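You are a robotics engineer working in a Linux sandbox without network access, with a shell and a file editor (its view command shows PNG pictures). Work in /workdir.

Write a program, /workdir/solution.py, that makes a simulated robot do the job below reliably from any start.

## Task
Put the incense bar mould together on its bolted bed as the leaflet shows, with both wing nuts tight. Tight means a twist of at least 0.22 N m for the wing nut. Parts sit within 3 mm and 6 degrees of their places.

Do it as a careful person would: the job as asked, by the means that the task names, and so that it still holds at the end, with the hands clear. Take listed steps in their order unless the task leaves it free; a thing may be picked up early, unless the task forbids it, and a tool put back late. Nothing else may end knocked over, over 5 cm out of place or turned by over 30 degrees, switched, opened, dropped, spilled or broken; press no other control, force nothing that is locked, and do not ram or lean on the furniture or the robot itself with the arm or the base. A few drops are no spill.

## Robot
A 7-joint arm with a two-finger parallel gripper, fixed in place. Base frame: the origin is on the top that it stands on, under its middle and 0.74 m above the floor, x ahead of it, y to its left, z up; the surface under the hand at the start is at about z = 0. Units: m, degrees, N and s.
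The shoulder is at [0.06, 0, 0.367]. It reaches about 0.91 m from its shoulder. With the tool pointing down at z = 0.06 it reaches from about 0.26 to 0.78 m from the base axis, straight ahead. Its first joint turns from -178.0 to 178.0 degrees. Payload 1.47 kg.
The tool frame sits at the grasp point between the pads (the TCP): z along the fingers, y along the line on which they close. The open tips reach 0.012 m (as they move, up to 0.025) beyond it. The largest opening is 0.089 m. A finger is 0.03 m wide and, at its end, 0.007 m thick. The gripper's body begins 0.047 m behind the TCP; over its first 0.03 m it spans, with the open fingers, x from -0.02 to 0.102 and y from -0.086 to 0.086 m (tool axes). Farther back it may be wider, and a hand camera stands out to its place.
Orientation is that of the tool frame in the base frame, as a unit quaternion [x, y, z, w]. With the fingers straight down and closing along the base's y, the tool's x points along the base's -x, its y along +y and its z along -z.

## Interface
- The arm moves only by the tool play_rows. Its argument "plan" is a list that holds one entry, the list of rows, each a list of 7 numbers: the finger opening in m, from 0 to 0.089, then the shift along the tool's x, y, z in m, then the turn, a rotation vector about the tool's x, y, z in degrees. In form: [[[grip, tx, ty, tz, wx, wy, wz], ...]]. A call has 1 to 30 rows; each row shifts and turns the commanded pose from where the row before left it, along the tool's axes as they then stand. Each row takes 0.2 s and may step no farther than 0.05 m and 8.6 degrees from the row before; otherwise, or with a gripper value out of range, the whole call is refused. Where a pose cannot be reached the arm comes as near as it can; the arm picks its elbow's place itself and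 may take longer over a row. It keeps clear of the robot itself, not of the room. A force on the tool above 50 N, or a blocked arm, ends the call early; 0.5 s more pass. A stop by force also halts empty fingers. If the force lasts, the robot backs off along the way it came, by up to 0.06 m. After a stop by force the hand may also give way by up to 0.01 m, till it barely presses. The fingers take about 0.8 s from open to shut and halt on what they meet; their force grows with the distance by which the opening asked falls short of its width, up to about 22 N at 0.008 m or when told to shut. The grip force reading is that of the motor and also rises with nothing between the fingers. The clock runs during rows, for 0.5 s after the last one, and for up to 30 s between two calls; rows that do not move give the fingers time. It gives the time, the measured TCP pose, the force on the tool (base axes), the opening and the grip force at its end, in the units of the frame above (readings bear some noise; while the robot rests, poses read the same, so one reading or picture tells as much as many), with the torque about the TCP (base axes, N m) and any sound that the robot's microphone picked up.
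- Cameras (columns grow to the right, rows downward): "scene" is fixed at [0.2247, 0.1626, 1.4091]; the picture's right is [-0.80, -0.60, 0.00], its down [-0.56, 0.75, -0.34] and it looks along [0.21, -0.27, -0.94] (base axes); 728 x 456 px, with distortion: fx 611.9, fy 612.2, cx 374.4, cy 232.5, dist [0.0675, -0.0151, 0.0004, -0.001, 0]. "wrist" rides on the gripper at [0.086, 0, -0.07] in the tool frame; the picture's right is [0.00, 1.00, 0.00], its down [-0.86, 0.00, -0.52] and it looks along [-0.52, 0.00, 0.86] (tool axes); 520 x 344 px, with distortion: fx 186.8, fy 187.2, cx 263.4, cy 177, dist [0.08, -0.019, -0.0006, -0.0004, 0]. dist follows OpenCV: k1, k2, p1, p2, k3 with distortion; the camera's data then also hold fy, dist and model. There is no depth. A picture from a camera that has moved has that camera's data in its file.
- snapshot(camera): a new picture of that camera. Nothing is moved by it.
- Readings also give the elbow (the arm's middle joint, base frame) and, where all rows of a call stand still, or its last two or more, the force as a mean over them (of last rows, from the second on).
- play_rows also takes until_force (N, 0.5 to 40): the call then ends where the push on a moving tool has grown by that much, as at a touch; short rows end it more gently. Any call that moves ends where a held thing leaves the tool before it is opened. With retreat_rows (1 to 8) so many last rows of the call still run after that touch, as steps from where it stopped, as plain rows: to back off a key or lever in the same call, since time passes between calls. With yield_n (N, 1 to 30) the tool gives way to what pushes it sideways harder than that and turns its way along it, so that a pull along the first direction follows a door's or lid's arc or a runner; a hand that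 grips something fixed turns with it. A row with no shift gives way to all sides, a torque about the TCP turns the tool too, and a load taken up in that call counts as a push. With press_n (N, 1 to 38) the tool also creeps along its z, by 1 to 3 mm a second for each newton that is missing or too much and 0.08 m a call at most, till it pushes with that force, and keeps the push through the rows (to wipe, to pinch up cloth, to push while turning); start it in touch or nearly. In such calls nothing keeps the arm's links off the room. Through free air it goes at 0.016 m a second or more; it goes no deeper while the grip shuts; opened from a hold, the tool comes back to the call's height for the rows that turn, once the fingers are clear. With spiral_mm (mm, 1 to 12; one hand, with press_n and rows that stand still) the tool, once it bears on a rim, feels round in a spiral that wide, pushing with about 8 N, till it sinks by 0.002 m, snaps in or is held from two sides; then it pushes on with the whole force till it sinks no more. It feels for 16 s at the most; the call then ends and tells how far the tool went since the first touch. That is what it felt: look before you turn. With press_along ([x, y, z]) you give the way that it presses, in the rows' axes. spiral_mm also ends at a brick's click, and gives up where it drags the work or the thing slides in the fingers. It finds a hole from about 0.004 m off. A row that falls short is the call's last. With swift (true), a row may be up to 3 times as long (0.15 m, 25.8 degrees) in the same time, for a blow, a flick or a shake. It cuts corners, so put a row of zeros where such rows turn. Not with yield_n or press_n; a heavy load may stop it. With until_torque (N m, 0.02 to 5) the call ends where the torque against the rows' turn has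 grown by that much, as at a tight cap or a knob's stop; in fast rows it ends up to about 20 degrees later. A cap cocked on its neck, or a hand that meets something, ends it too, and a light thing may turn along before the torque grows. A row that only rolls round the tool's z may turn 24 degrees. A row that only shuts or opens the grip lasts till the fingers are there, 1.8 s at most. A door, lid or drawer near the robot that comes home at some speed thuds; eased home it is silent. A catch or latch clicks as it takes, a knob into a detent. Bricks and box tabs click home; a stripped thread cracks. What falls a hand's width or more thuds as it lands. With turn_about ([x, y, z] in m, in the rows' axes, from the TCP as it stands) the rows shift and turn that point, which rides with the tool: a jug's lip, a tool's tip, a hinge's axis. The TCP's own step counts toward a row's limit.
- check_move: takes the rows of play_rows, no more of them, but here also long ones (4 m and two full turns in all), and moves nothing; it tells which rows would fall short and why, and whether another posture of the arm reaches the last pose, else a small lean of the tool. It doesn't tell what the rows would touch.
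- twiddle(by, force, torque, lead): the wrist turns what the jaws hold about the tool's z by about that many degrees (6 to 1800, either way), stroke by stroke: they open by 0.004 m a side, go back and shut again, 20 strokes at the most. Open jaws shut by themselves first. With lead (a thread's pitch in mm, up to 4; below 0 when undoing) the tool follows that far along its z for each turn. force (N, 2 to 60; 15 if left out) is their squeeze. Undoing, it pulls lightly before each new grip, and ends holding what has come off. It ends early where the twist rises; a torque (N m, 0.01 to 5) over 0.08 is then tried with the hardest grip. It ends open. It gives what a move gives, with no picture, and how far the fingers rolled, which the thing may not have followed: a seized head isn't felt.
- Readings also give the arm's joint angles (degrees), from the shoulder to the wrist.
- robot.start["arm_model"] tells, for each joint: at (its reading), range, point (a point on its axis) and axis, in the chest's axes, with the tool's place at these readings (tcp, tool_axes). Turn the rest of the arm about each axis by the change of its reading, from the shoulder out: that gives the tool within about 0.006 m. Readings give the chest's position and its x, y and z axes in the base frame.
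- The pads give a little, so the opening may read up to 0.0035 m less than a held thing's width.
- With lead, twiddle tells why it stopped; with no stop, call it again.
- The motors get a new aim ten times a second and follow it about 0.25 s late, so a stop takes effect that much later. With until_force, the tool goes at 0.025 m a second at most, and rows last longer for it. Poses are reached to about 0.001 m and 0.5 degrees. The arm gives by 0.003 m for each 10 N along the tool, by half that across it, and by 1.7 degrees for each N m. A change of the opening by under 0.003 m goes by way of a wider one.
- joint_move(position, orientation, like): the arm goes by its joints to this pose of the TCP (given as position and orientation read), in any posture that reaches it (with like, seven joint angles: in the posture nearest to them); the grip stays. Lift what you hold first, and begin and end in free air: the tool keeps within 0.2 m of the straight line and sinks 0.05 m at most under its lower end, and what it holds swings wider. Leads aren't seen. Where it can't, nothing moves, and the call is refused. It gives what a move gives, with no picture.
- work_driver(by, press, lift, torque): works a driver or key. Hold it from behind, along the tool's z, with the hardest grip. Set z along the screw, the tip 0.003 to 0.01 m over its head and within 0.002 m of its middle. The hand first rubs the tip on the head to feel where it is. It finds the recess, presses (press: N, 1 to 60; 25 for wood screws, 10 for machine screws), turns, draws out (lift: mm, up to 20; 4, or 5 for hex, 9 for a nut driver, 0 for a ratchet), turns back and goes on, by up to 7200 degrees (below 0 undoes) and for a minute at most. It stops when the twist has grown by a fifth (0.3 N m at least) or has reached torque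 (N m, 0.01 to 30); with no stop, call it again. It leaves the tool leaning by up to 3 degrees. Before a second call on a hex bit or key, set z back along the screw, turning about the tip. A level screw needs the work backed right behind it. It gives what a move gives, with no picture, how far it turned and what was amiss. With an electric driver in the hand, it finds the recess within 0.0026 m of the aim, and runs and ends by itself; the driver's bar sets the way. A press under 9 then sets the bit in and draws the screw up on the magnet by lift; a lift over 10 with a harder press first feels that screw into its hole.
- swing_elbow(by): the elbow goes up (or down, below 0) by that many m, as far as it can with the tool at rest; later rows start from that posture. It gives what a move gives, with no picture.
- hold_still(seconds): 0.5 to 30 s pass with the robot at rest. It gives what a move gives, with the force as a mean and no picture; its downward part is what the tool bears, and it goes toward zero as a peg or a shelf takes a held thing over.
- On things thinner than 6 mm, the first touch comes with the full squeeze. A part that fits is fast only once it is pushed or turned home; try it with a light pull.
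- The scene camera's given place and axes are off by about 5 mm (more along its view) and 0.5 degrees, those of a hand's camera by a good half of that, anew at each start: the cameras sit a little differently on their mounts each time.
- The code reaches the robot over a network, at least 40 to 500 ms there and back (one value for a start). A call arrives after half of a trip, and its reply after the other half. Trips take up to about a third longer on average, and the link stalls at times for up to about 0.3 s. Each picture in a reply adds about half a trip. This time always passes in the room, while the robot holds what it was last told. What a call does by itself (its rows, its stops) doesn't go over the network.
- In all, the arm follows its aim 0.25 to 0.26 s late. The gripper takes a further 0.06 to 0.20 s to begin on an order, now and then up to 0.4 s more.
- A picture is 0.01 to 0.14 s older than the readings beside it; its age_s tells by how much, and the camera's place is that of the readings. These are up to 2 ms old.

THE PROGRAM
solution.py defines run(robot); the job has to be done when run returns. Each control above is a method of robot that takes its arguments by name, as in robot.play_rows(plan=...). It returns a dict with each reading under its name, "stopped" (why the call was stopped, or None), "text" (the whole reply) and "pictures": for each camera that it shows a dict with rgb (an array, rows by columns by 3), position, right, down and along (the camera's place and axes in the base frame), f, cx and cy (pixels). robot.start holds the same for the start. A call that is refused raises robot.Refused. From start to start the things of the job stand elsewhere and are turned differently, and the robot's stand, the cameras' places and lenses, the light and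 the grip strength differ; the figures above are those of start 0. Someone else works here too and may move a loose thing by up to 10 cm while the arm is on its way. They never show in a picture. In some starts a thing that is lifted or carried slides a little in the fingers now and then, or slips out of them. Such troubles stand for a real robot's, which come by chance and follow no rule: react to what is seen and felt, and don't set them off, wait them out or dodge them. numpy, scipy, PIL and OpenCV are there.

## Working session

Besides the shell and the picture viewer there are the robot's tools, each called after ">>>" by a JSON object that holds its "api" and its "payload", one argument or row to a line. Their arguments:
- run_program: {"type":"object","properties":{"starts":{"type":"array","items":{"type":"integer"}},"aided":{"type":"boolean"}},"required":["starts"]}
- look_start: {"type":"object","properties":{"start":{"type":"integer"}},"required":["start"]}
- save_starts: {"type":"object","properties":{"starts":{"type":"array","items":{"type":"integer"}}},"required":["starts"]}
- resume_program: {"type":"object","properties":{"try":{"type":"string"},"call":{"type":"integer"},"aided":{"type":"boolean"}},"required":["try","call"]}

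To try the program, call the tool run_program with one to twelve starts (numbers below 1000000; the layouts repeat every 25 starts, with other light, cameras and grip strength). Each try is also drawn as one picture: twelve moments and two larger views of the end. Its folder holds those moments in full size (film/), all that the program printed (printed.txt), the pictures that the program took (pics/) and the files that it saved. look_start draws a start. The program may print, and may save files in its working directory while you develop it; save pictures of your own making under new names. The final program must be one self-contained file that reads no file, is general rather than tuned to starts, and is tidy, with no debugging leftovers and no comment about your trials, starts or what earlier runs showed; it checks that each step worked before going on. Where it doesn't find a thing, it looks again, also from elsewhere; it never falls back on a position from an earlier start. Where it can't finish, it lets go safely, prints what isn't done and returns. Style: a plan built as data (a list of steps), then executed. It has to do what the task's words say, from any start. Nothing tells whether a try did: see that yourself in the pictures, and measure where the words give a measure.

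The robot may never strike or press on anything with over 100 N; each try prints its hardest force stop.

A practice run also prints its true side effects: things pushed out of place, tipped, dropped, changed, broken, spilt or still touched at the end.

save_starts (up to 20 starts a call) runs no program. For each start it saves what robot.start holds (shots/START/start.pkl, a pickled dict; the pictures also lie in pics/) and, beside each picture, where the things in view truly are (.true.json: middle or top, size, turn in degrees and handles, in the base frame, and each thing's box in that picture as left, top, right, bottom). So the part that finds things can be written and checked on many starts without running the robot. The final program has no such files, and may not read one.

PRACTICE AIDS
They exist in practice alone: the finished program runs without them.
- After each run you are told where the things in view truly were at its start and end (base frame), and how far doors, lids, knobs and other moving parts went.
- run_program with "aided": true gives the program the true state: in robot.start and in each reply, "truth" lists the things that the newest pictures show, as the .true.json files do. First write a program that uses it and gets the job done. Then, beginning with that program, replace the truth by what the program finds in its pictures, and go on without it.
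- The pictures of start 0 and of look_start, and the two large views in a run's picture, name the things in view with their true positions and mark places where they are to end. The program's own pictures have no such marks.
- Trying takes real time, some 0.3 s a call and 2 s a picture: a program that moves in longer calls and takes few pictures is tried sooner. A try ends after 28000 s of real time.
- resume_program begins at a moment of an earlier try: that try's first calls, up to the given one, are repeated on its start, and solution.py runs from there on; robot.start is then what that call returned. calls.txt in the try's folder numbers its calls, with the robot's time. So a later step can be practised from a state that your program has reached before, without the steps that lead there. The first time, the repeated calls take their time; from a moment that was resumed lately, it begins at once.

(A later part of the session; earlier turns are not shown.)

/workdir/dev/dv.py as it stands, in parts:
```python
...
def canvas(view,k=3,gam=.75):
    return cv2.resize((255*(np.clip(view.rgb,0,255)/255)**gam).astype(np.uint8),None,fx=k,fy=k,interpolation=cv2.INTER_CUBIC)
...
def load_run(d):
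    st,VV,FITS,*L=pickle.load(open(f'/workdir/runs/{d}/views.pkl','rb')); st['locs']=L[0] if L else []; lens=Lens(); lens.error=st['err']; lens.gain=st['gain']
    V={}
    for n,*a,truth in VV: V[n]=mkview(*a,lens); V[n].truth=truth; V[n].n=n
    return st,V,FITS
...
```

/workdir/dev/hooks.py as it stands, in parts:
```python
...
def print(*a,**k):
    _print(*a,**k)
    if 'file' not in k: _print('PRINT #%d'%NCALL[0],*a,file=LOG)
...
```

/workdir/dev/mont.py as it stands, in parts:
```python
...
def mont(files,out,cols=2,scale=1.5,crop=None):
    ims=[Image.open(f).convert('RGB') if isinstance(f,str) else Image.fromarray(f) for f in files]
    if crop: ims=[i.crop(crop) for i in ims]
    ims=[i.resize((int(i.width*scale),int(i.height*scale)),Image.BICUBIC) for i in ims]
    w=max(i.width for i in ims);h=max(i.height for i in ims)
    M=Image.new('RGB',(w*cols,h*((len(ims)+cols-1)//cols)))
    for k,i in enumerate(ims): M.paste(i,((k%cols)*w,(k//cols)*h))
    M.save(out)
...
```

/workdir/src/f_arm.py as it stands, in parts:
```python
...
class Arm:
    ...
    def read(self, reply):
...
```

```bash
cd /workdir && cat dev/hooks.py dev/tail1.py dev/lg.sh dev/dv.py; ls dev; cat dev/t16.py dev/t17.py dev/t14.py
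```

```text
import pickle,time as _t,traceback,os,sys
LOG=open('log.txt','w',buffering=1); VIEWS=[]; NCALL=[0]; TRUTH=[None]; LOCS=[]
np.set_printoptions(precision=1,suppress=True,linewidth=200)
def say(*a): print(*a,file=LOG)
_print=print
def print(*a,**k):
    _print(*a,**k)
    if 'file' not in k: _print('PRINT #%d'%NCALL[0],*a,file=LOG)
def fm(T): 
    v=as_motion(T); return '%s %s'%(np.round(v[:3]*1000,1),np.round(np.degrees(v[3:]),1))
class Spy:
    def __init__(s,r): s.r=r; s.start=r.start; s.Refused=r.Refused
    def __getattr__(s,n):
        def f(**k):
            o=getattr(s.r,n)(**k); NCALL[0]+=1
            if 'truth' in o: TRUTH[0]=o['truth']
            if 'position' in o:
                snd=[l for l in o['text'].split('\n') if l.split(':')[0] not in ('time_s','position','orientation','ft_force','ft_torque','width','finger_force','joint angles','elbow','chest position','chest axes',"joints allow a turn about the tool's z of") and not l.startswith('ft_')]
                rows=np.array(k['plan'][0]) if 'plan' in k else np.zeros((1,7))
                say('  #%d t%.0f %s n%d d%s r%s'%(NCALL[0],o['time_s'],n[:4],len(rows),np.round(rows[:,1:4].sum(0)*1000,1),np.round(rows[:,4:].sum(0),1)),{a:b for a,b in k.items() if a not in('plan','position','orientation','like')} or '',
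                    'p',np.round(np.array(o['position'])*1000,1),'F',o['ft_force'],'T',o['ft_torque'],'w%.1f'%(o['width']*1000),'J',np.round(o['joint angles']).astype(int),*[l[:150] for l in snd])
            return o
        return f
_look=Arm.look
def look(s):
    v=_look(s); v.n=NCALL[0]; VIEWS.append((NCALL[0],v.raw.astype(np.uint8),v.given,v.focus,v.centre,v.dist,v.opening,TRUTH[0])); return v
Arm.look=look
FITS=[]
_fit=fit
def note(who,shape,views,T,f):
    say('  fit',who,shape.name,[v.n for v in views],'m%.2f s%.2f'%(f.match,f.seen),'moved',fm(inv(T)@f.pose))
    FITS.append((who,shape.name,[v.n for v in views],T,f.pose,f.match,f.seen))
def fit(shape,T,views,*a,**k):
    f=_fit(shape,T,views,*a,**k); who=sys._getframe(1).f_code.co_name
    if who.startswith('check_'): note(who,shape,views,T,f)
    return f
_fit_held=fit_held
def fit_held(shape,T,view):
    f=_fit_held(shape,T,view); note('check_hold',shape,[view],T,f); return f
def state(bench):
    arm=bench.arm
    return dict(bed=bench.bed,fixtures={k:v[:2] for k,v in bench.fixtures.items()},bare=bench.bare,parts=[(p.shape.name,p.pose,p.seat,p.held) for p in bench.parts],err=arm.lens.error,gain=arm.lens.gain,n=NCALL[0])
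_recover=Bench.recover
def recover(s,shape,point,*a):
    st=state(s); n=NCALL[0]; t=_t.process_time(); r=_recover(s,shape,point,*a)
    LOCS.append((shape.name,point,[v[0] for v in VIEWS if v[0]>n],st))
    say('recover',shape.name,np.round(point*1000),LOCS[-1][2],r,'cpu %.0f'%(_t.process_time()-t),*([fm(s.parts[-1].pose),true_of(s.parts[-1])] if r else []))
    return r
Bench.recover=recover
def trace(cls,*names):
    for n in names:
        def mk(n,g):
            def f(s,*a,**k):
                say(n,*[x.name if isinstance(x,Shape) else x.shape.name for x in a if isinstance(x,(Shape,Part))]); t=_t.process_time()
                if n=='take': H=a[0].pose@a[1].hand; say('  at',np.round(a[0].pose[:3,3]*1000),'grasp',fm(a[1].hand),'w%.0f+%.0f'%(a[1].width*1000,a[1].spare*1000),'lean %.0f'%lean_of(H),'span/roll',np.round(np.multiply(wrist_state(H),[1000,1])))
                r=g(s,*a,**k)
                if n=='choose': say('  drop',r and r[3]*1000,'cpu %.1f'%(_t.process_time()-t))
                elif isinstance(r,(bool,np.bool_)): say('  ->',n,r)
                return r
            return f
        if hasattr(cls,n): setattr(cls,n,mk(n,getattr(cls,n)))
def dump(bench): pickle.dump((state(bench),VIEWS,FITS,LOCS),open('views.pkl','wb'))
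trace(Fitter,'choose','take','insert','enter','lower','let_go','check_seat','start_nut','tighten','relay','topple','put_down','regroup','press','drag')
TN={'liner':'mould liner','wall':'mould wall'}
def true_of(part,T=None):
    T=part.pose if T is None else T
    c=apply(T,[0,0,part.shape.size[2]/2]); ts=[t for t in TRUTH[0] or [] if t['name']==TN.get(part.shape.name,part.shape.name)]
    if not ts: return ''
    t=min(ts,key=lambda t:np.linalg.norm(t['centre']-c))
    return 'TRUE-belief %s tilt %s (belief %.1f)'%(np.round(T[:3,:3].T@(t['centre']-c)*1000,1),t.get('tilt'),tilt_of(T))
def after(name):
    g=getattr(Fitter,name)
    def f(s,part,*a):
        r=g(s,part,*a); say('   ',name,true_of(part,None if part.held is None else s.arm.hand@part.held)); return r
    setattr(Fitter,name,f)
after('check_hold'); after('check_seat')
def run(robot):
    arm=Arm(Spy(robot)); bench=Bench(arm); fitter=Fitter(arm,bench)
    try:
        for k,step in enumerate(PLAN):
            say('STEP',step.title)
            if not carry_out(fitter,step): print('NOT DONE',step.title); break
            if k==0: say('STOCK',[(p.shape.name,np.round(p.pose[:3,3]*1000),round(yaw_of(p.pose))) for p in bench.parts])
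        arm.lift(.05)
    except Exception: print(traceback.format_exc())
    finally: dump(bench)
#!/bin/sh
# lg.sh RUN from to  (call numbers)
awk -v a=$2 -v b=$3 '/^  #/{n=substr($1,2)+0} n>=a&&n<=b' /workdir/runs/$1/log.txt | sed 's/ J \[[^]]*\]//; s/mean force.*//; s/ d\[0. 0. 0.\]//; s/ r\[[-0. ]*\]//; s/{.until_force.: \([0-9]*\)}/UF\1/; s/; the commanded.*//; s/the force on the tool changed.*/TOUCH/; s/ play//; s/  */ /g' | cut -c1-200
import sys,pickle,glob,json,numpy as np
sys.path.insert(0,'/workdir/dev')
import glob as _g
exec(''.join(open(f).read() for f in sorted(_g.glob('/workdir/src/[a-y]_*.py'))))
from mont import mont
np.set_printoptions(precision=4,suppress=True,linewidth=170)
def mkview(raw,given,focus,centre,dist,opening,lens):
    return View(dict(rgb=raw,f=focus[0],fy=focus[1],cx=centre[0],cy=centre[1],dist=dist,position=given[:3,3],right=given[:3,0],down=given[:3,1],along=given[:3,2]),lens,opening)
def load_survey(p):
    V,bed,err,truth=pickle.load(open(p,'rb'))[:4]; lens=Lens(); lens.error=err
    return [(v[0],mkview(*v[1:],lens)) for v in V],bed,lens,truth
def load_log(p):
    lens=Lens(); lens.error=motion(np.r_[np.array([-0.193,-1.400,-0.716])*MM,np.radians([0.347,0.051,-0.074])])
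    L=pickle.load(open(p,'rb')); out=[]
    for o in L:
        if 'wrist' in o['pictures']: out.append(View(o['pictures']['wrist'],lens,o['pose']['width'] if 'pose' in o and isinstance(o['pose'],dict) else .089))
    return out,L
def canvas(view,k=3,gam=.75):
    return cv2.resize((255*(np.clip(view.rgb,0,255)/255)**gam).astype(np.uint8),None,fx=k,fy=k,interpolation=cv2.INTER_CUBIC)
def dots(im,px,k=3,c=(255,0,0),r=1):
    for u in np.reshape(px,(-1,2)):
        if abs(u).max()<900: cv2.circle(im,tuple(np.round(((u+.5)*k-.5)*16).astype(int)),int(r*16),c,-1,cv2.LINE_AA,4)
SHN={s.name:s for s in [*STOCK,LEAFLET]}
def load_run(d):
    st,VV,FITS,*L=pickle.load(open(f'/workdir/runs/{d}/views.pkl','rb')); st['locs']=L[0] if L else []; lens=Lens(); lens.error=st['err']; lens.gain=st['gain']
    V={}
    for n,*a,truth in VV: V[n]=mkview(*a,lens); V[n].truth=truth; V[n].n=n
    return st,V,FITS
def crop(view,sh,P,size=460,tag='',screens=(),rmax=400):
    shown=in_sight(view,sh,P,screens); px=view.project(apply(P,sh.rim))
    if shown.sum()<3: c=np.array([260,172]); r=260
    else: c=(px[shown].min(0)+px[shown].max(0))/2; r=min(rmax,max(np.ptp(px[shown],axis=0).max()/2+12,25))
    k=size/2/r; M=np.array([[k,0,size/2-k*c[0]],[0,k,size/2-k*c[1]]])
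    im=cv2.warpAffine((255*(np.clip(view.rgb,0,255)/255)**.8).astype(np.uint8),M,(size,size),flags=cv2.INTER_CUBIC)
    if shown.sum()>=3:
        e,n,cl=find_edges(view,sh,P,shown,1.5); ok=(cl>.5)&(abs(((e-px[shown])*n).sum(1))<.9)
        for u,o in zip(px[shown],ok): cv2.circle(im,tuple(np.round((M@[*u,1])*16).astype(int)),14,(0,255,0) if o else (255,0,0),-1,cv2.LINE_AA,4)
    cv2.putText(im,tag,(4,16),0,.55,(255,255,0),1); return im
def show(d,ns,out='/tmp/m.png',cols=4,size=440):
    st,V,FITS=load_run(d); ims=[]
    for fn,name,vs,T,P,m,s in FITS:
        for n in vs:
            if n in ns: ims.append(crop(V[n],SHN[name],P,size,'%d %s m%.2f'%(n,fn,m)))
    mont(ims,out,cols,1)
def fm(T): 
    v=as_motion(T); return '%s %s'%(np.round(v[:3]*1000,1),np.round(np.degrees(v[3:]),1))
arm2.py
cam0.py
dv.py
e1.py
e2.py
e3.py
e4.py
hooks.py
kin.py
lg.sh
lib0.py
mont.py
refit.py
sh.py
t1.py
t10.py
t11.py
t12.py
t13.py
t14.py
t15.py
t16.py
t17.py
t18.py
t2.py
t20.py
t21.py
t3.py
t4.py
t5.py
t6.py
t7.py
t8.py
t9.py
tail1.py
tail_nut.py
tail_survey.py
exec(open("/workdir/dev/t14.py").read().split("\nif __name__")[0])
out=[]
for p in sorted(glob.glob('/workdir/runs/009_*/survey.pkl'))[int(sys.argv[1])::2]:
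    s,V,sv,bed,lens=prep(p); T=things(s)
    for name,sh in SH.items():
        if sh is LEAFLET: continue
        tr=[tpose(t) for t in T if t['name']==name]
        c=[(i,best_of(sh,[P@pose(yaw=y) for y in range(0,sh.period,12)],v)) for i,v in enumerate(sv) for lv in sh.levels for P in spots_on_level(sh,v,lv*MM,STOCK[sh]+2)]
        out.append((p,sh.name,tr,c,bed,lens.error,lens.gain))
pickle.dump(out,open('/tmp/cand%s.pkl'%sys.argv[1],'wb'))
exec(open("/workdir/dev/t14.py").read().split("\nif __name__")[0])
PAR=eval(sys.argv[1])
def find_edges(view, shape, T, shown, reach):
    pixels, normals = rim_pixels(view, shape, T, shown)
    steps = np.arange(-reach - 2, reach + 2.01, 0.5)
    colours = colours_at(view, pixels[:, None] + normals[:, None] * steps[:, None])
    inside, outside = colours[:, 5:-1], colours[:, 1:-5]
    slack = np.interp(distance(T, view.camera), [0.15, 0.33], [2.4, PAR[0]])
    slope = np.linalg.norm(colours[:, 3:-1] - colours[:, 1:-3], axis=2)
    crest = (slope[:, 1:-1] >= slope[:, :-2]) & (slope[:, 1:-1] > slope[:, 2:])
    merit = crest * likeness(inside, shape.paint, slack) ** 2 * (1 - likeness(outside, inside))
    best = (merit * np.exp(-0.3 * (steps[3:-3] / reach) ** 2)).argmax(axis=1)
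    each = np.arange(len(pixels))
    offset = steps[3:-3][best] + 0.5 * vertex(*(slope[each, best + k] for k in range(3)))
    return pixels + normals * offset[:, None], normals, np.clip(merit[each, best] / PAR[1], 0, 1)
C=pickle.load(open('/tmp/cand0.pkl','rb'))+pickle.load(open('/tmp/cand1.pkl','rb')); cache={}
res={}
for p,name,tr,c,bed,err,gain in C:
    if p not in cache:
        V,_,lens,_=load_survey(p); lens.error=err; lens.gain=gain; cache[p]=[v for t,v in V if t=='survey']
    sv=cache[p]; sh=SHN[name]; found=[]
    for i,T in c:
        f=fit(sh,T,[sv[i]],reach=3)
        if f.match>.5: found.append(fit(sh,best_of(sh,along(f.pose,.03,1.5*MM),sv[i]),[sv[i]],reach=2))
    found=[f for f in found if f.seen>.6 and -.44<apply(inv(bed),f.pose[:3,3])[0]<.55]
    good=[max([f.match for f in found if distance(f.pose,q)<.005 and abs(wrap(yaw_of(f.pose)-yaw_of(q),sh.period))<12 and abs(f.pose[2,3]-q[2,3])<.002],default=0) for q in tr]
    bad=[f.match for f in found if all(np.linalg.norm((f.pose-q)[:2,3])>.015 for q in tr)]
    r=res.setdefault(name,[[],[]]); r[0]+=good; r[1]+=bad
print(PAR)
for n,(g,b) in res.items(): print('  ',n,np.round(sorted(g)[:6],2),np.round(sorted(b)[::-1][:5],2))
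exec(open('/workdir/dev/t11.py').read().split("if __name__")[0])
import time
SH={'mould liner':LINER,'end comb':COMB,'mould wall':WALL,'rammer':RAMMER,'press bar':BAR,'wing nut':NUT,'mould leaflet':LEAFLET}
def tpose(t):
    sh=SH[t['name']]
    if sh is LEAFLET: return pose((*t['centre'][:2],0),t['yaw'])@pose((0,-.0965,0))
    return pose((*t['centre'][:2],t['foot_top_z'][0]),t['yaw']+(90 if sh in(COMB,BAR) else 0))
def prep(p):
    s=int(p.split('start')[1].split('/')[0]); V,bed,lens,truth=load_survey(p)
    sv=[v for t,v in V if t=='survey']
    pts=apply(bed,[(x,y,0) for x in np.arange(-.2,.2,.01) for y in np.arange(-.2,.2,.01)])
    lens.gain=(100/np.median(colours_at(sv[0],sv[0].project(pts)),0)).astype(np.float32)
    bed,m=calibrate([v for t,v in V],bed,lens)
    return s,V,sv,bed,lens
if __name__=='__main__':
  for p in sorted(glob.glob('/workdir/runs/009_*/survey.pkl'))[int(sys.argv[1])::2]:
    s,V,sv,bed,lens=prep(p); T=things(s); t0=time.time()
    for name,sh in SH.items():
        tr=[tpose(t) for t in T if t['name']==name]; t1=time.time()
        found=[f for v in sv for f in detect(sh,v,{WALL:6,RAMMER:6,NUT:5,COMB:3}.get(sh,2)) if f.seen>.5]
        good=[[f for f in found if distance(f.pose,q)<(.005 if sh is not LEAFLET else .02) and abs(wrap(yaw_of(f.pose)-yaw_of(q),sh.period))<12 and abs(f.pose[2,3]-q[2,3])<.002] for q in tr]
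        bad=sorted([f for f in found if all(np.linalg.norm((f.pose-q)[:2,3])>.015 for q in tr)],key=lambda f:-f.match)[:2]
        print(s,name[-3:],'%.1fs'%(time.time()-t1),[round(float(max([f.match for f in g],default=0)),2) for g in good],*['%.2f/%.1f (%.2f %.2f)'%(f.match,f.seen,*apply(inv(bed),f.pose[:3,3])[:2]) for f in bad if f.match>.55])
```

```bash
cd /workdir && (timeout 550 python dev/t14.py 0 > /tmp/a0.txt 2>&1 & timeout 550 python dev/t14.py 1 > /tmp/a1.txt 2>&1; wait; cat /tmp/a0.txt /tmp/a1.txt | head -120)
```

```text
0 ner 8.5s [1.0]
0 omb 4.4s [0.99, 0.99]
0 all 5.3s [1.0, 1.0, 1.0, 1.0] 0.83/1.0 (-0.50 -0.03) 0.70/1.0 (0.12 -0.20)
0 mer 9.6s [0.99, 0.99, 0.97] 0.77/0.9 (-0.49 -0.09) 0.68/0.9 (-0.49 -0.14)
0 bar 5.5s [0.98]
0 nut 1.8s [0.99, 1.0]
0 let 3.6s [0.0]
10 ner 7.2s [1.0]
10 omb 3.5s [0.98, 0.99]
10 all 4.9s [1.0, 1.0, 1.0, 1.0]
10 mer 9.6s [0.97, 0.95, 0.98] 0.85/0.9 (-0.49 -0.09) 0.74/0.9 (-0.49 -0.09)
10 bar 5.8s [1.0]
10 nut 1.4s [1.0, 1.0]
10 let 2.8s [0.0]
14 ner 6.5s [1.0]
14 omb 3.9s [0.99, 0.97]
14 all 4.7s [1.0, 1.0, 1.0, 1.0] 0.58/1.0 (-0.16 -0.28) 0.58/0.8 (-0.19 -0.12)
14 mer 8.4s [0.99, 0.97, 0.99] 0.68/0.9 (-0.49 -0.09) 0.63/0.9 (-0.49 -0.14)
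14 bar 5.6s [0.98]
14 nut 1.8s [0.93, 1.0]
14 let 3.5s [1.0]
4 ner 6.6s [1.0]
4 omb 3.6s [1.0, 0.99]
4 all 4.7s [1.0, 1.0, 1.0, 1.0] 0.78/0.8 (0.19 0.07) 0.78/1.0 (0.21 -0.29)
4 mer 8.4s [0.99, 0.98, 0.98] 0.70/0.9 (-0.49 -0.09) 0.60/0.9 (-0.49 -0.09)
4 bar 6.2s [0.99]
4 nut 2.1s [1.0, 0.97] 0.57/1.0 (-0.53 -0.03)
4 let 3.6s [] 1.00/0.5 (-0.00 -0.22)
6 ner 6.1s [1.0]
6 omb 3.2s [0.98, 0.98]
6 all 4.3s [1.0, 1.0, 1.0, 1.0] 0.60/0.7 (-0.23 -0.17) 0.57/1.0 (-0.15 -0.28)
6 mer 9.2s [0.97, 0.98, 0.97] 0.76/0.9 (-0.49 -0.09) 0.69/0.9 (-0.49 -0.09)
6 bar 6.5s [1.0]
6 nut 1.9s [1.0, 0.97]
6 let 3.2s [0.0] 0.62/0.5 (-0.07 -0.21)
8 ner 6.3s [1.0]
8 omb 3.8s [0.99, 0.99]
8 all 5.3s [1.0, 1.0, 1.0, 1.0] 0.57/0.8 (0.20 0.06) 0.57/1.0 (-0.18 -0.29)
8 mer 11.2s [0.96, 0.96, 0.98] 0.62/0.9 (-0.49 -0.09) 0.61/0.9 (-0.49 -0.09)
8 bar 6.7s [1.0]
8 nut 2.0s [1.0, 0.99]
8 let 4.0s [1.0]
1 ner 8.4s [1.0]
1 omb 4.5s [0.99, 1.0]
1 all 5.2s [1.0, 1.0, 1.0, 1.0] 0.71/0.9 (-0.03 -0.20)
1 mer 10.1s [0.97, 0.95, 0.89] 0.71/0.9 (-0.49 -0.09) 0.65/0.9 (-0.49 -0.09)
1 bar 5.7s [0.99]
1 nut 1.8s [1.0, 1.0]
1 let 3.1s [0.92]
13 ner 7.3s [1.0]
13 omb 4.7s [0.99, 0.99]
13 all 4.9s [1.0, 1.0, 1.0, 1.0] 0.71/0.9 (-0.09 -0.20) 0.61/1.0 (0.12 -0.20)
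13 mer 10.4s [0.98, 1.0, 1.0] 0.64/0.9 (-0.49 -0.09) 0.62/0.9 (-0.49 -0.09)
13 bar 5.6s [0.86]
13 nut 1.5s [1.0, 0.99]
13 let 3.2s [0.95]
3 ner 7.2s [1.0]
3 omb 3.6s [0.97, 0.98]
3 all 4.5s [1.0, 1.0, 1.0, 1.0] 0.57/1.0 (-0.16 -0.28)
3 mer 8.8s [0.97, 0.94, 0.98] 0.65/0.9 (-0.49 -0.09) 0.61/0.9 (-0.49 -0.09)
3 bar 5.5s [0.98]
3 nut 1.5s [0.95, 1.0]
3 let 2.6s []
5 ner 6.4s [1.0]
5 omb 3.6s [1.0, 0.99]
5 all 4.7s [1.0, 1.0, 1.0, 1.0] 0.60/0.6 (-0.24 -0.18)
5 mer 8.2s [1.0, 0.99, 0.94] 0.82/0.9 (-0.49 -0.09) 0.75/0.9 (-0.49 -0.09)
5 bar 5.8s [0.98]
5 nut 2.0s [0.95, 1.0]
5 let 2.9s [0.0]
7 ner 7.3s [1.0]
7 omb 3.4s [0.99, 1.0]
7 all 4.9s [1.0, 1.0, 1.0, 1.0] 0.86/0.5 (-0.08 -0.29) 0.76/1.0 (-0.50 -0.03)
7 mer 10.0s [0.99, 0.97, 0.98] 0.65/0.6 (0.29 0.04) 0.64/0.9 (-0.49 -0.09)
7 bar 6.0s [0.98]
7 nut 1.6s [0.0, 0.98]
7 let 3.0s [0.93]
9 ner 6.0s [1.0]
9 omb 3.7s [0.99, 1.0]
9 all 4.9s [1.0, 1.0, 1.0, 1.0] 0.65/0.8 (0.22 0.11) 0.57/1.0 (-0.14 -0.28)
9 mer 9.9s [1.0, 0.99, 0.96] 0.81/0.9 (-0.49 -0.09) 0.73/0.9 (-0.49 -0.09)
9 bar 6.4s [1.0]
9 nut 2.0s [1.0, 1.0]
9 let 3.7s [0.0] 0.59/0.5 (-0.10 -0.21)
```

>>> {"api": "run_program", "payload": {
  "starts": [2,5],
  "aided": true
}}

```text
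start 2: the program ran to its end; ended at 768 s after 463 calls; force stops 0; side effects: none; picture: runs/015_start2/film.png
truly, at the start (base frame, m): mould liner middle [0.292, -0.383, 0.017], turned -178.0 degrees; end comb middle [0.504, -0.043, 0.015], turned 74.0 degrees; end comb middle [0.406, -0.02, 0.015], turned -123.0 degrees; mould wall middle [0.694, -0.155, 0.023], turned 175.0 degrees; mould wall middle [0.692, -0.186, 0.023], turned 175.0 degrees; mould wall middle [0.689, -0.217, 0.023], turned 175.0 degrees; mould wall middle [0.687, -0.248, 0.023], turned 175.0 degrees; rammer middle [0.684, -0.286, 0.032], turned 175.0 degrees; rammer middle [0.68, -0.326, 0.032], turned 175.0 degrees; rammer middle [0.677, -0.366, 0.032], turned 175.0 degrees; press bar middle [0.182, -0.381, 0.006], turned -2.0 degrees; wing nut middle [0.416, -0.102, 0.011], turned -149.0 degrees; wing nut middle [0.267, -0.31, 0.011], turned 58.0 degrees; mould leaflet middle [0.435, -0.534, 0.133], turned 180.0 degrees; long divider middle [-0.06, -0.248, 0.023], turned -180.0 degrees
truly, at the end (base frame, m): mould liner middle [0.436, -0.22, 0.015], turned -180.0 degrees; end comb middle [0.53, -0.22, 0.033], turned 0.0 degrees; end comb middle [0.34, -0.22, 0.033], turned -180.0 degrees; mould wall middle [0.434, -0.246, 0.033], turned -180.0 degrees; mould wall middle [0.435, -0.211, 0.033], turned -180.0 degrees; mould wall middle [0.435, -0.229, 0.033], turned -180.0 degrees; mould wall middle [0.435, -0.194, 0.033], turned -180.0 degrees; rammer middle [0.434, -0.238, 0.042], turned -180.0 degrees; rammer middle [0.435, -0.22, 0.042], turned -180.0 degrees; rammer middle [0.434, -0.202, 0.042], turned -180.0 degrees; press bar middle [0.436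, -0.219, 0.082], turned 0.0 degrees; wing nut middle [0.435, -0.276, 0.099], turned -176.0 degrees; wing nut middle [0.435, -0.164, 0.099], turned -143.0 degrees; mould leaflet middle [0.435, -0.534, 0.133], turned 180.0 degrees; liner rest middle [0.292, -0.383, 0.007], turned -178.0 degrees; parts rack middle [0.686, -0.26, 0.009], turned 175.0 degrees
truly, parts that move: brown mailer right inner wall turns from 90 (shut) to 0 (open) degrees: -0 at the start, -0 to -0 on the way, -0 at the end

start 5: the program ran to its end; ended at 1568 s after 714 calls; force stops 0; side effects: none; picture: runs/015_start5/film.png
truly, at the start (base frame, m): mould liner middle [0.165, -0.375, 0.017], turned 180.0 degrees; end comb middle [0.449, -0.101, 0.015], turned 69.0 degrees; end comb middle [0.221, -0.138, 0.015], turned 179.0 degrees; mould wall middle [0.635, -0.075, 0.023], turned 176.0 degrees; mould wall middle [0.633, -0.106, 0.023], turned 176.0 degrees; mould wall middle [0.631, -0.137, 0.023], turned 176.0 degrees; mould wall middle [0.629, -0.168, 0.023], turned 176.0 degrees; rammer middle [0.626, -0.206, 0.032], turned 176.0 degrees; rammer middle [0.624, -0.246, 0.032], turned 176.0 degrees; rammer middle [0.621, -0.286, 0.032], turned 176.0 degrees; press bar middle [0.064, -0.259, 0.006], turned -154.0 degrees; wing nut middle [0.36, -0.069, 0.011], turned 148.0 degrees; wing nut middle [0.54, -0.359, 0.011], turned 153.0 degrees; parts rack middle [0.628, -0.18, 0.009], turned 176.0 degrees
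truly, at the end (base frame, m): mould liner middle [0.385, -0.22, 0.015], turned 0.0 degrees; end comb middle [0.43, -0.167, 0.027], turned 90.0 degrees; end comb middle [0.48, -0.22, 0.033], turned 0.0 degrees; mould wall middle [0.635, -0.075, 0.023], turned 176.0 degrees; mould wall middle [0.633, -0.106, 0.023], turned 176.0 degrees; mould wall middle [0.631, -0.137, 0.023], turned 176.0 degrees; mould wall middle [0.629, -0.168, 0.023], turned 176.0 degrees; rammer middle [0.626, -0.206, 0.032], turned 176.0 degrees; rammer middle [0.624, -0.246, 0.032], turned 176.0 degrees; rammer middle [0.621, -0.286, 0.032], turned 176.0 degrees; press bar middle [0.064, -0.259, 0.006], turned -154.0 degrees; wing nut middle [0.36, -0.069, 0.011], turned 148.0 degrees; wing nut middle [0.54, -0.359, 0.011], turned 153.0 degrees; liner rest middle [0.165, -0.375, 0.007], turned -180.0 degrees; notched divider middle [-0.11, -0.216, 0.023], turned 180.0 degrees; notched divider middle [-0.11, -0.184, 0.023], turned 180.0 degrees
truly, parts that move: brown mailer right inner wall turns from 90 (shut) to 0 (open) degrees: -0 at the start, -0 to -0 on the way, -0 at the end; brown mailer right wall top turns from 90 (shut) to 0 (open) degrees: -0 at the start, -0 to -0 on the way, -0 at the end
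first end comb: the part has slipped in the fingers or out of them
second end comb: no end comb is to be seen
second end comb: no end comb is to be seen
second end comb: no end comb is to be seen
second end comb: no end comb is to be seen
second end comb: no end comb is to be seen
second end comb: no end comb is to be seen
second end comb: no end comb is to be seen
second end comb: no end comb is to be seen
NOT DONE second end comb
```

View /workdir/runs/015_start2/film.png

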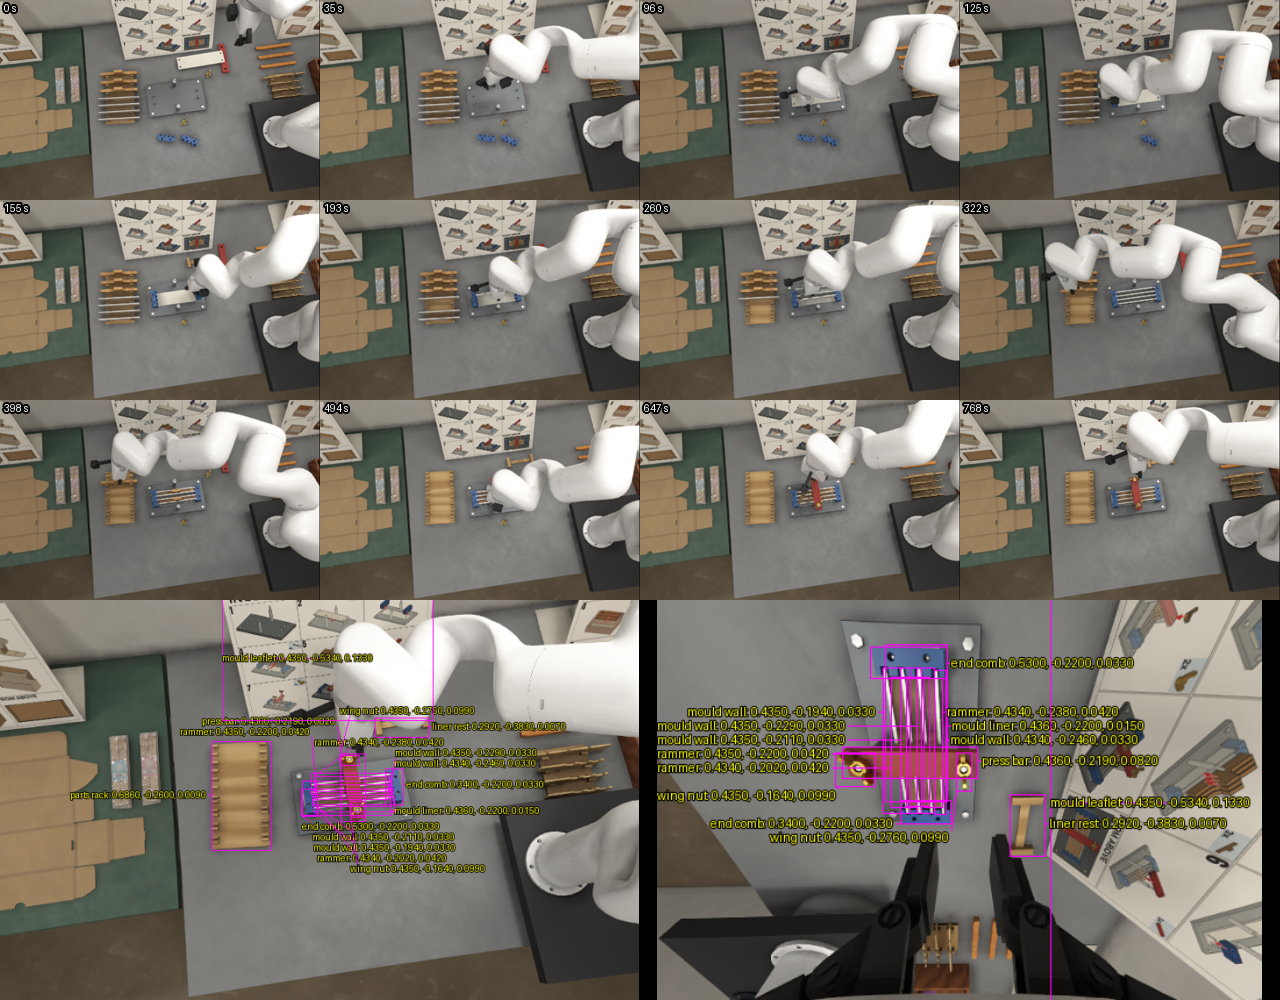

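```bash
cd /workdir && grep -v '^  #' runs/015_start2/log.txt | cut -c1-170 | grep -E 'STEP|TRUE|->|PRINT|drop|at ' | head -130
```

```text
STEP find the bed and the parts
STEP liner
  drop 2.0 cpu 5.0
  at [ 292. -382.   14.] grasp [45.   0.  20.1] [180.   0.   0.] w60+16 lean 0 span/roll [404. -56.]
    check_hold TRUE-belief [ 0.2 -0.2 -0.7] tilt 0 (belief 0.4)
    check_hold TRUE-belief [ 1.  -0.1  0. ] tilt 0 (belief 0.5)
  -> enter True
  -> lower True
check_seat liner
  fit check_seat liner [40, 42] m0.99 s0.86 moved [ 0.6  0.5 -0.1] [-0.3  0.1 -0. ]
    check_seat TRUE-belief [ 0.9 -0.5  0.2] tilt 0 (belief 0.3)
STEP first end comb
  drop 0.0 cpu 0.1
  at [504. -43.  -0.] grasp [-0.  -0.  38.4] [  0. 180.   0.] w24+14 lean 0 span/roll [379.  10.]
    check_hold TRUE-belief [ 0.2 -0.5  1. ] tilt 0 (belief 0.6)
    check_hold TRUE-belief [ 0.7 -1.3 -0.1] tilt 1 (belief 0.4)
  -> enter True
  -> lower True
check_seat end comb
  fit check_seat end comb [65, 67] m0.94 s1.00 moved [-0.4 -0.   0.1] [ 0.2  1.  -0.1]
    check_seat TRUE-belief [ 0.1 -0.5  0. ] tilt 0 (belief 1.0)
STEP second end comb
  drop 0.0 cpu 0.0
  at [406. -20.  -0.] grasp [ 0.   0.  38.4] [180.   0.   0.] w24+14 lean 0 span/roll [282.  29.]
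    check_hold TRUE-belief [0.6 0.8 0.8] tilt 0 (belief 0.3)
    check_hold TRUE-belief [ 0.5  0.4 -0.1] tilt 0 (belief 0.3)
  -> enter True
  -> lower True
check_seat end comb
  fit check_seat end comb [91, 93] m0.91 s1.00 moved [ 0.  -0.8 -1. ] [-0.1 -0.4  0.2]
    check_seat TRUE-belief [0.  1.3 1.1] tilt 0 (belief 0.4)
STEP wall 1
  drop 0.0 cpu 0.3
  at [ 689. -217.    8.] grasp [-0.  -0.  42.2] [  0. 180.   0.] w4+10 lean 0 span/roll [593. -14.]
    check_hold TRUE-belief [-0.6 -0.3  0.4] tilt 0 (belief 0.3)
    check_hold TRUE-belief [-0.4 -0.4  0.2] tilt 5 (belief 4.9)
  -> enter True
  -> lower True
check_seat wall
  fit check_seat wall [115, 117] m0.95 s0.90 moved [-0.2 -0.4 -0.3] [ 0.1 -0.6  0. ]
    check_seat TRUE-belief [-0.2 -0.6  0.4] tilt 0 (belief 0.6)
STEP wall 2
  drop 0.0 cpu 1.9
  at [ 691. -186.    8.] grasp [-0.  -0.  46.2] [  0. 180.   0.] w4+10 lean 0 span/roll [586. -12.]
    check_hold TRUE-belief [-0.9 -0.   0.3] tilt 0 (belief 0.5)
    check_hold TRUE-belief [-0.7 -0.2  0.7] tilt 5 (belief 5.0)
  -> enter True
  -> lower True
check_seat wall
  fit check_seat wall [139, 141] m0.99 s1.00 moved [ 0.5  0.6 -0.2] [-0.1 -0.  -0. ]
    check_seat TRUE-belief [-1.  -0.6  0.3] tilt 0 (belief 0.1)
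STEP wall 3
  drop 0.0 cpu 5.7
  at [ 694. -155.    8.] grasp [-28.    0.   42.2] [  0. 180.   0.] w4+10 lean 0 span/roll [608.  -9.]
    check_hold TRUE-belief [ 0.4 -0.1  0.3] tilt 0 (belief 0.3)
    check_hold TRUE-belief [ 0.4 -0.2 -0.5] tilt 5 (belief 5.1)
  -> enter True
  -> lower True
check_seat wall
  fit check_seat wall [164, 166] m0.99 s1.00 moved [ 1.  -0.7 -0.4] [0.1 0.1 0.1]
    check_seat TRUE-belief [-0.5 -0.3  0.5] tilt 0 (belief 0.2)
STEP wall 4
  drop 0.0 cpu 5.1
  at [ 686. -248.    8.] grasp [-42.4   0.   49.2] [  -0. -165.   -0.] w4+10 lean 15 span/roll [586. -18.]
    check_hold TRUE-belief [-1.2 -0.2 -0.2] tilt 1 (belief 0.7)
    check_hold TRUE-belief [-0.9 -0.5 -1.4] tilt 6 (belief 4.6)
  -> enter True
  -> lower True
check_seat wall
  fit check_seat wall [188, 190] m0.98 s1.00 moved [ 0.2  0.2 -0.3] [-0.  -0.2 -0.1]
    check_seat TRUE-belief [-0.7 -0.2  0.3] tilt 0 (belief 0.2)
STEP rammer 1
  drop 0.0 cpu 0.6
  at [ 683. -286.    8.] grasp [-0.  -0.  59.5] [  0. 180.   0.] w13+12 lean 0 span/roll [612. -20.]
    check_hold TRUE-belief [-0.9 -0.3  1.2] tilt 1 (belief 0.5)
    check_hold TRUE-belief [-0.2 -0.3  0.4] tilt 6 (belief 5.5)
  -> enter True
  -> lower True
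check_seat rammer
  fit check_seat rammer [213, 215] m0.85 s0.64 moved [1.2 1.3 0.2] [ 0.4 -0.4 -0.2]
    check_seat TRUE-belief [-0.6 -0.1  0.4] tilt 0 (belief 0.5)
STEP rammer 2
  drop 0.0 cpu 0.6
  at [ 677. -365.    8.] grasp [ 2.7 -0.  62.5] [  -0. -165.   -0.] w13+12 lean 15 span/roll [589. -29.]
    check_hold TRUE-belief [-0.9 -0.4  0.9] tilt 0 (belief 0.5)
    check_hold TRUE-belief [-1.  -0.3  0. ] tilt 6 (belief 5.3)
  -> enter True
  -> lower True
check_seat rammer
  fit check_seat rammer [241, 243] m0.74 s0.75 moved [1.4 0.4 0.3] [ 0.2 -0.2  1.1]
    check_seat TRUE-belief [-0.9 -0.3  0.3] tilt 0 (belief 0.3)
STEP rammer 3
  drop 16.0 cpu 1.2
  at [ 680. -325.    8.] grasp [ 2.7 -0.  62.5] [  -0. -165.   -0.] w13+12 lean 15 span/roll [571. -26.]
    check_hold TRUE-belief [-1.  -0.6  0.2] tilt 1 (belief 0.3)
    check_hold TRUE-belief [-0.1 -0.1 -0.2] tilt 5 (belief 4.6)
  -> enter True
  -> lower True
check_seat rammer
  fit check_seat rammer [263, 265] m0.73 s0.67 moved [ 0.3  0.6 -0.6] [ 0.3 -0.2  1. ]
    check_seat TRUE-belief [-0.7 -0.5  1.2] tilt 0 (belief 0.3)
STEP press bar
  drop 0.0 cpu 0.4
  at [ 182. -381.   -0.] grasp [-0.  -0.  27.6] [  0. 180.   0.] w30+14 lean 0 span/roll [337.  20.]
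    check_hold TRUE-belief [ 0.2 -0.3 -0.2] tilt 0 (belief 0.3)
    check_hold TRUE-belief [ 0.6 -0.7  0.4] tilt 0 (belief 0.4)
  -> enter True
  -> lower True
check_seat press bar
  fit check_seat press bar [286, 288] m0.89 s0.85 moved [-0.2 -0.6  0.2] [-0.  -0.2 -0. ]
    check_seat TRUE-belief [ 1.2 -1.   0.2] tilt 0 (belief 0.2)
STEP first wing nut
  drop 0.0 cpu 0.1
  at [ 267. -310.   -0.] grasp [ 0.   0.  38.2] [180.   0.   0.] w4+14 lean 0 span/roll [308.  66.]
  -> tighten True
check_seat wing nut
  fit check_seat wing nut [359, 361] m0.92 s0.98 moved [0.3 0.1 0.6] [ 0.2 -2.   0.3]
    check_seat TRUE-belief [ 0.6 -0.4  0.3] tilt 0 (belief 2.0)
STEP second wing nut
  drop None cpu 0.0
  at [ 415. -102.   -0.] grasp [-21.1   0.   38. ] [  0. 165.   0.] w4+12 lean 15 span/roll [365. -41.]
recover wing nut [335. -70.  -0.] [378, 380, 382] True cpu 2 [334.6 -69.6  -0.6] [  0.5  -1.1 159.9] TRUE-belief [-0.4  0.1  1.1] tilt 0 (belief 0.9)
  drop 0.0 cpu 0.0
  at [335. -70.  -1.] grasp [-0.  -0.  38.2] [  0. 180.   0.] w4+14 lean 1 span/roll [225.   5.]
  -> tighten True
check_seat wing nut
  fit check_seat wing nut [460, 462] m0.90 s1.00 moved [-0.2 -0.2 -0.4] [ 0.3 -1.4  1.5]
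    check_seat TRUE-belief [1.  0.2 1.2] tilt 0 (belief 1.4)
```

```bash
cd /workdir && cat > dev/t22.py <<'E'
exec(open('/workdir/dev/dv.py').read())
st,V,F=load_run(sys.argv[1])
for name,pt,ns,s in st['locs'][:3]: print(name,pt,ns)
name,pt,ns,s=st['locs'][0]
for t in V[ns[1]].truth:
    if t['name']=='end comb': print(t)
mont([canvas(V[n],1.5) if 0 else cv2.resize(canvas(V[n],2),None,fx=.75,fy=.75) for n in ns],'/tmp/m.png',2,1)
E
python dev/t22.py 015_start5; sh dev/lg.sh 015_start5 43 62; cat dev/mont.py
```

```text
end comb [ 0.4743 -0.1928  0.0525] [63, 65, 67]
end comb [ 0.5943 -0.1928  0.0525] [69, 71, 73]
end comb [ 0.4743 -0.0728  0.0525] [75, 77, 79]
{'name': 'end comb', 'centre': [0.43, -0.167, 0.027], 'size': [0.024, 0.072, 0.03], 'yaw': 90.0, 'tilt': 85, 'foot_top_z': [0.01, 0.044]}
{'name': 'end comb', 'centre': [0.221, -0.138, 0.015], 'size': [0.024, 0.072, 0.03], 'yaw': 179.0, 'tilt': 0, 'foot_top_z': [0.0, 0.03]}
 #44 t114 n8 d[ 1.2 -119. 8.8] r[-0.3 -0.1 21.4] p [ 448.8 -100.2 101.2] F [-0.3, -0.3, 0.0] T [0.0, 0.0, 0.01] w38.6
 fit check_place end comb [45] m0.91 s1.00 moved [ 0.4 0.8 -0. ] [-0. 0. 0.3]
 #46 t116 n4 d[ 0.1 1. 40.7] r[ 0.3 0. -0.3] p [ 448.8 -103.4 59.4] F [-0.5, -0.4, -0.8] T [0.06, -0.04, 0.0] w38.6
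 fit check_place end comb [47] m0.84 s1.00 moved [ 0.4 0. -0. ] [-0. 0. 0.1]
 #48 t118 n2 d[-0.4 -0.9 0. ] p [ 448.1 -101.7 59.3] F [-0.4, -0.6, -0.6] T [-0.01, -0.04, 0.01] w38.6
 #49 t119 n2 d[ 0.9 -0.4 -1. ] r[-0. -0. -0.5] p [ 449.8 -101.5 60.3] F [-1.3, 0.1, -0.4] T [0.0, -0.03, 0.01] w38.6
 #50 t120 n2 d[-0.9 0.4 -0. ] p [ 449.6 -101.4 59.1] F [-0.2, 0.2, -0.2] T [-0.03, -0.01, 0.01] w38.0
 #51 t121 n2 d[-0.9 0.3 -1. ] p [ 448.9 -100.9 60.4] F [-0.8, 0.2, 0.3] T [0.01, 0.0, -0.01] w38.3
 #52 t123 n8 d[ 0. -0. 21.9] UF5 p [ 448. -101.8 40.5] F [-0.5, -0.5, 0.7] T [0.0, 0.0, 0.03] w37.9
 #53 t124 n2 d[ 0.9 -0.3 2. ] p [ 448.6 -101.3 37.3] F [-0.7, 1.0, 0.3] T [-0.02, 0.01, -0.02] w37.9
 #54 t126 n2 d[ 0. -0. -1.] p [ 448.6 -100.9 39.1] F [0.3, -0.3, 0.5] T [0.0, 0.0, 0.04] w38.6
 #55 t127 n2 d[ 0.4 0.9 -0. ] p [ 448.8 -102.6 38.3] F [-0.4, 0.1, -0.2] T [-0.01, 0.02, -0.01] w38.6
 #56 t128 n2 d[-0.4 -0.9 0. ] p [ 448.5 -101. 39. ] F [0.8, -0.5, 0.0] T [0.03, 0.02, -0.03] w38.6
 #57 t129 n2 p [ 448.6 -101.1 39. ] F [0.2, -0.2, -0.1] T [0.01, 0.02, -0.03] w24.0 
 #58 t131 n4 d[ 0.1 -0. -18. ] UF15 p [ 449.3 -101.4 57. ] F [-0.1, 0.5, -1.2] T [-0.02, 0.01, 0.0] w24.0
insert end comb
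 #59 t134 n13 d[109.1 45.9 -38.1] r[-0.4 0.2 69.3] p [ 474.7 -192.7 92. ] F [-0.7, -0.1, -0.1] T [-0.01, -0.02, 0.01] w0.0 stopped in row 12: the held thing left the tool
PRINT #59 first end comb: the part has slipped in the fingers or out of them
regroup
 #60 t135 n2 p [ 475.2 -192.4 91.5] F [0.3, -1.8, 0.8] T [-0.03, -0.01, 0.01] w0.0 
 #61 t137 n5 d[ 0. 0. -40.] UF15 p [ 475.1 -192.3 132.3] F [0.4, -0.4, -1.2] T [-0.01, -0.02, 0.0] w0.0
 #62 t140 n13 d[-58.8 -84. -76.7] r[ 9.7 15.7 -63.1] p [485. -84. 205.7] F [0.4, 0.1, 0.1] T [-0.01, 0.0, 0.0] w0.0
import sys
from PIL import Image
def mont(files,out,cols=2,scale=1.5,crop=None):
    ims=[Image.open(f).convert('RGB') if isinstance(f,str) else Image.fromarray(f) for f in files]
    if crop: ims=[i.crop(crop) for i in ims]
    ims=[i.resize((int(i.width*scale),int(i.height*scale)),Image.BICUBIC) for i in ims]
    w=max(i.width for i in ims);h=max(i.height for i in ims)
    M=Image.new('RGB',(w*cols,h*((len(ims)+cols-1)//cols)))
    for k,i in enumerate(ims): M.paste(i,((k%cols)*w,(k//cols)*h))
    M.save(out)
if __name__=='__main__':
    mont(sys.argv[4:],sys.argv[1],int(sys.argv[2]),float(sys.argv[3]))
```

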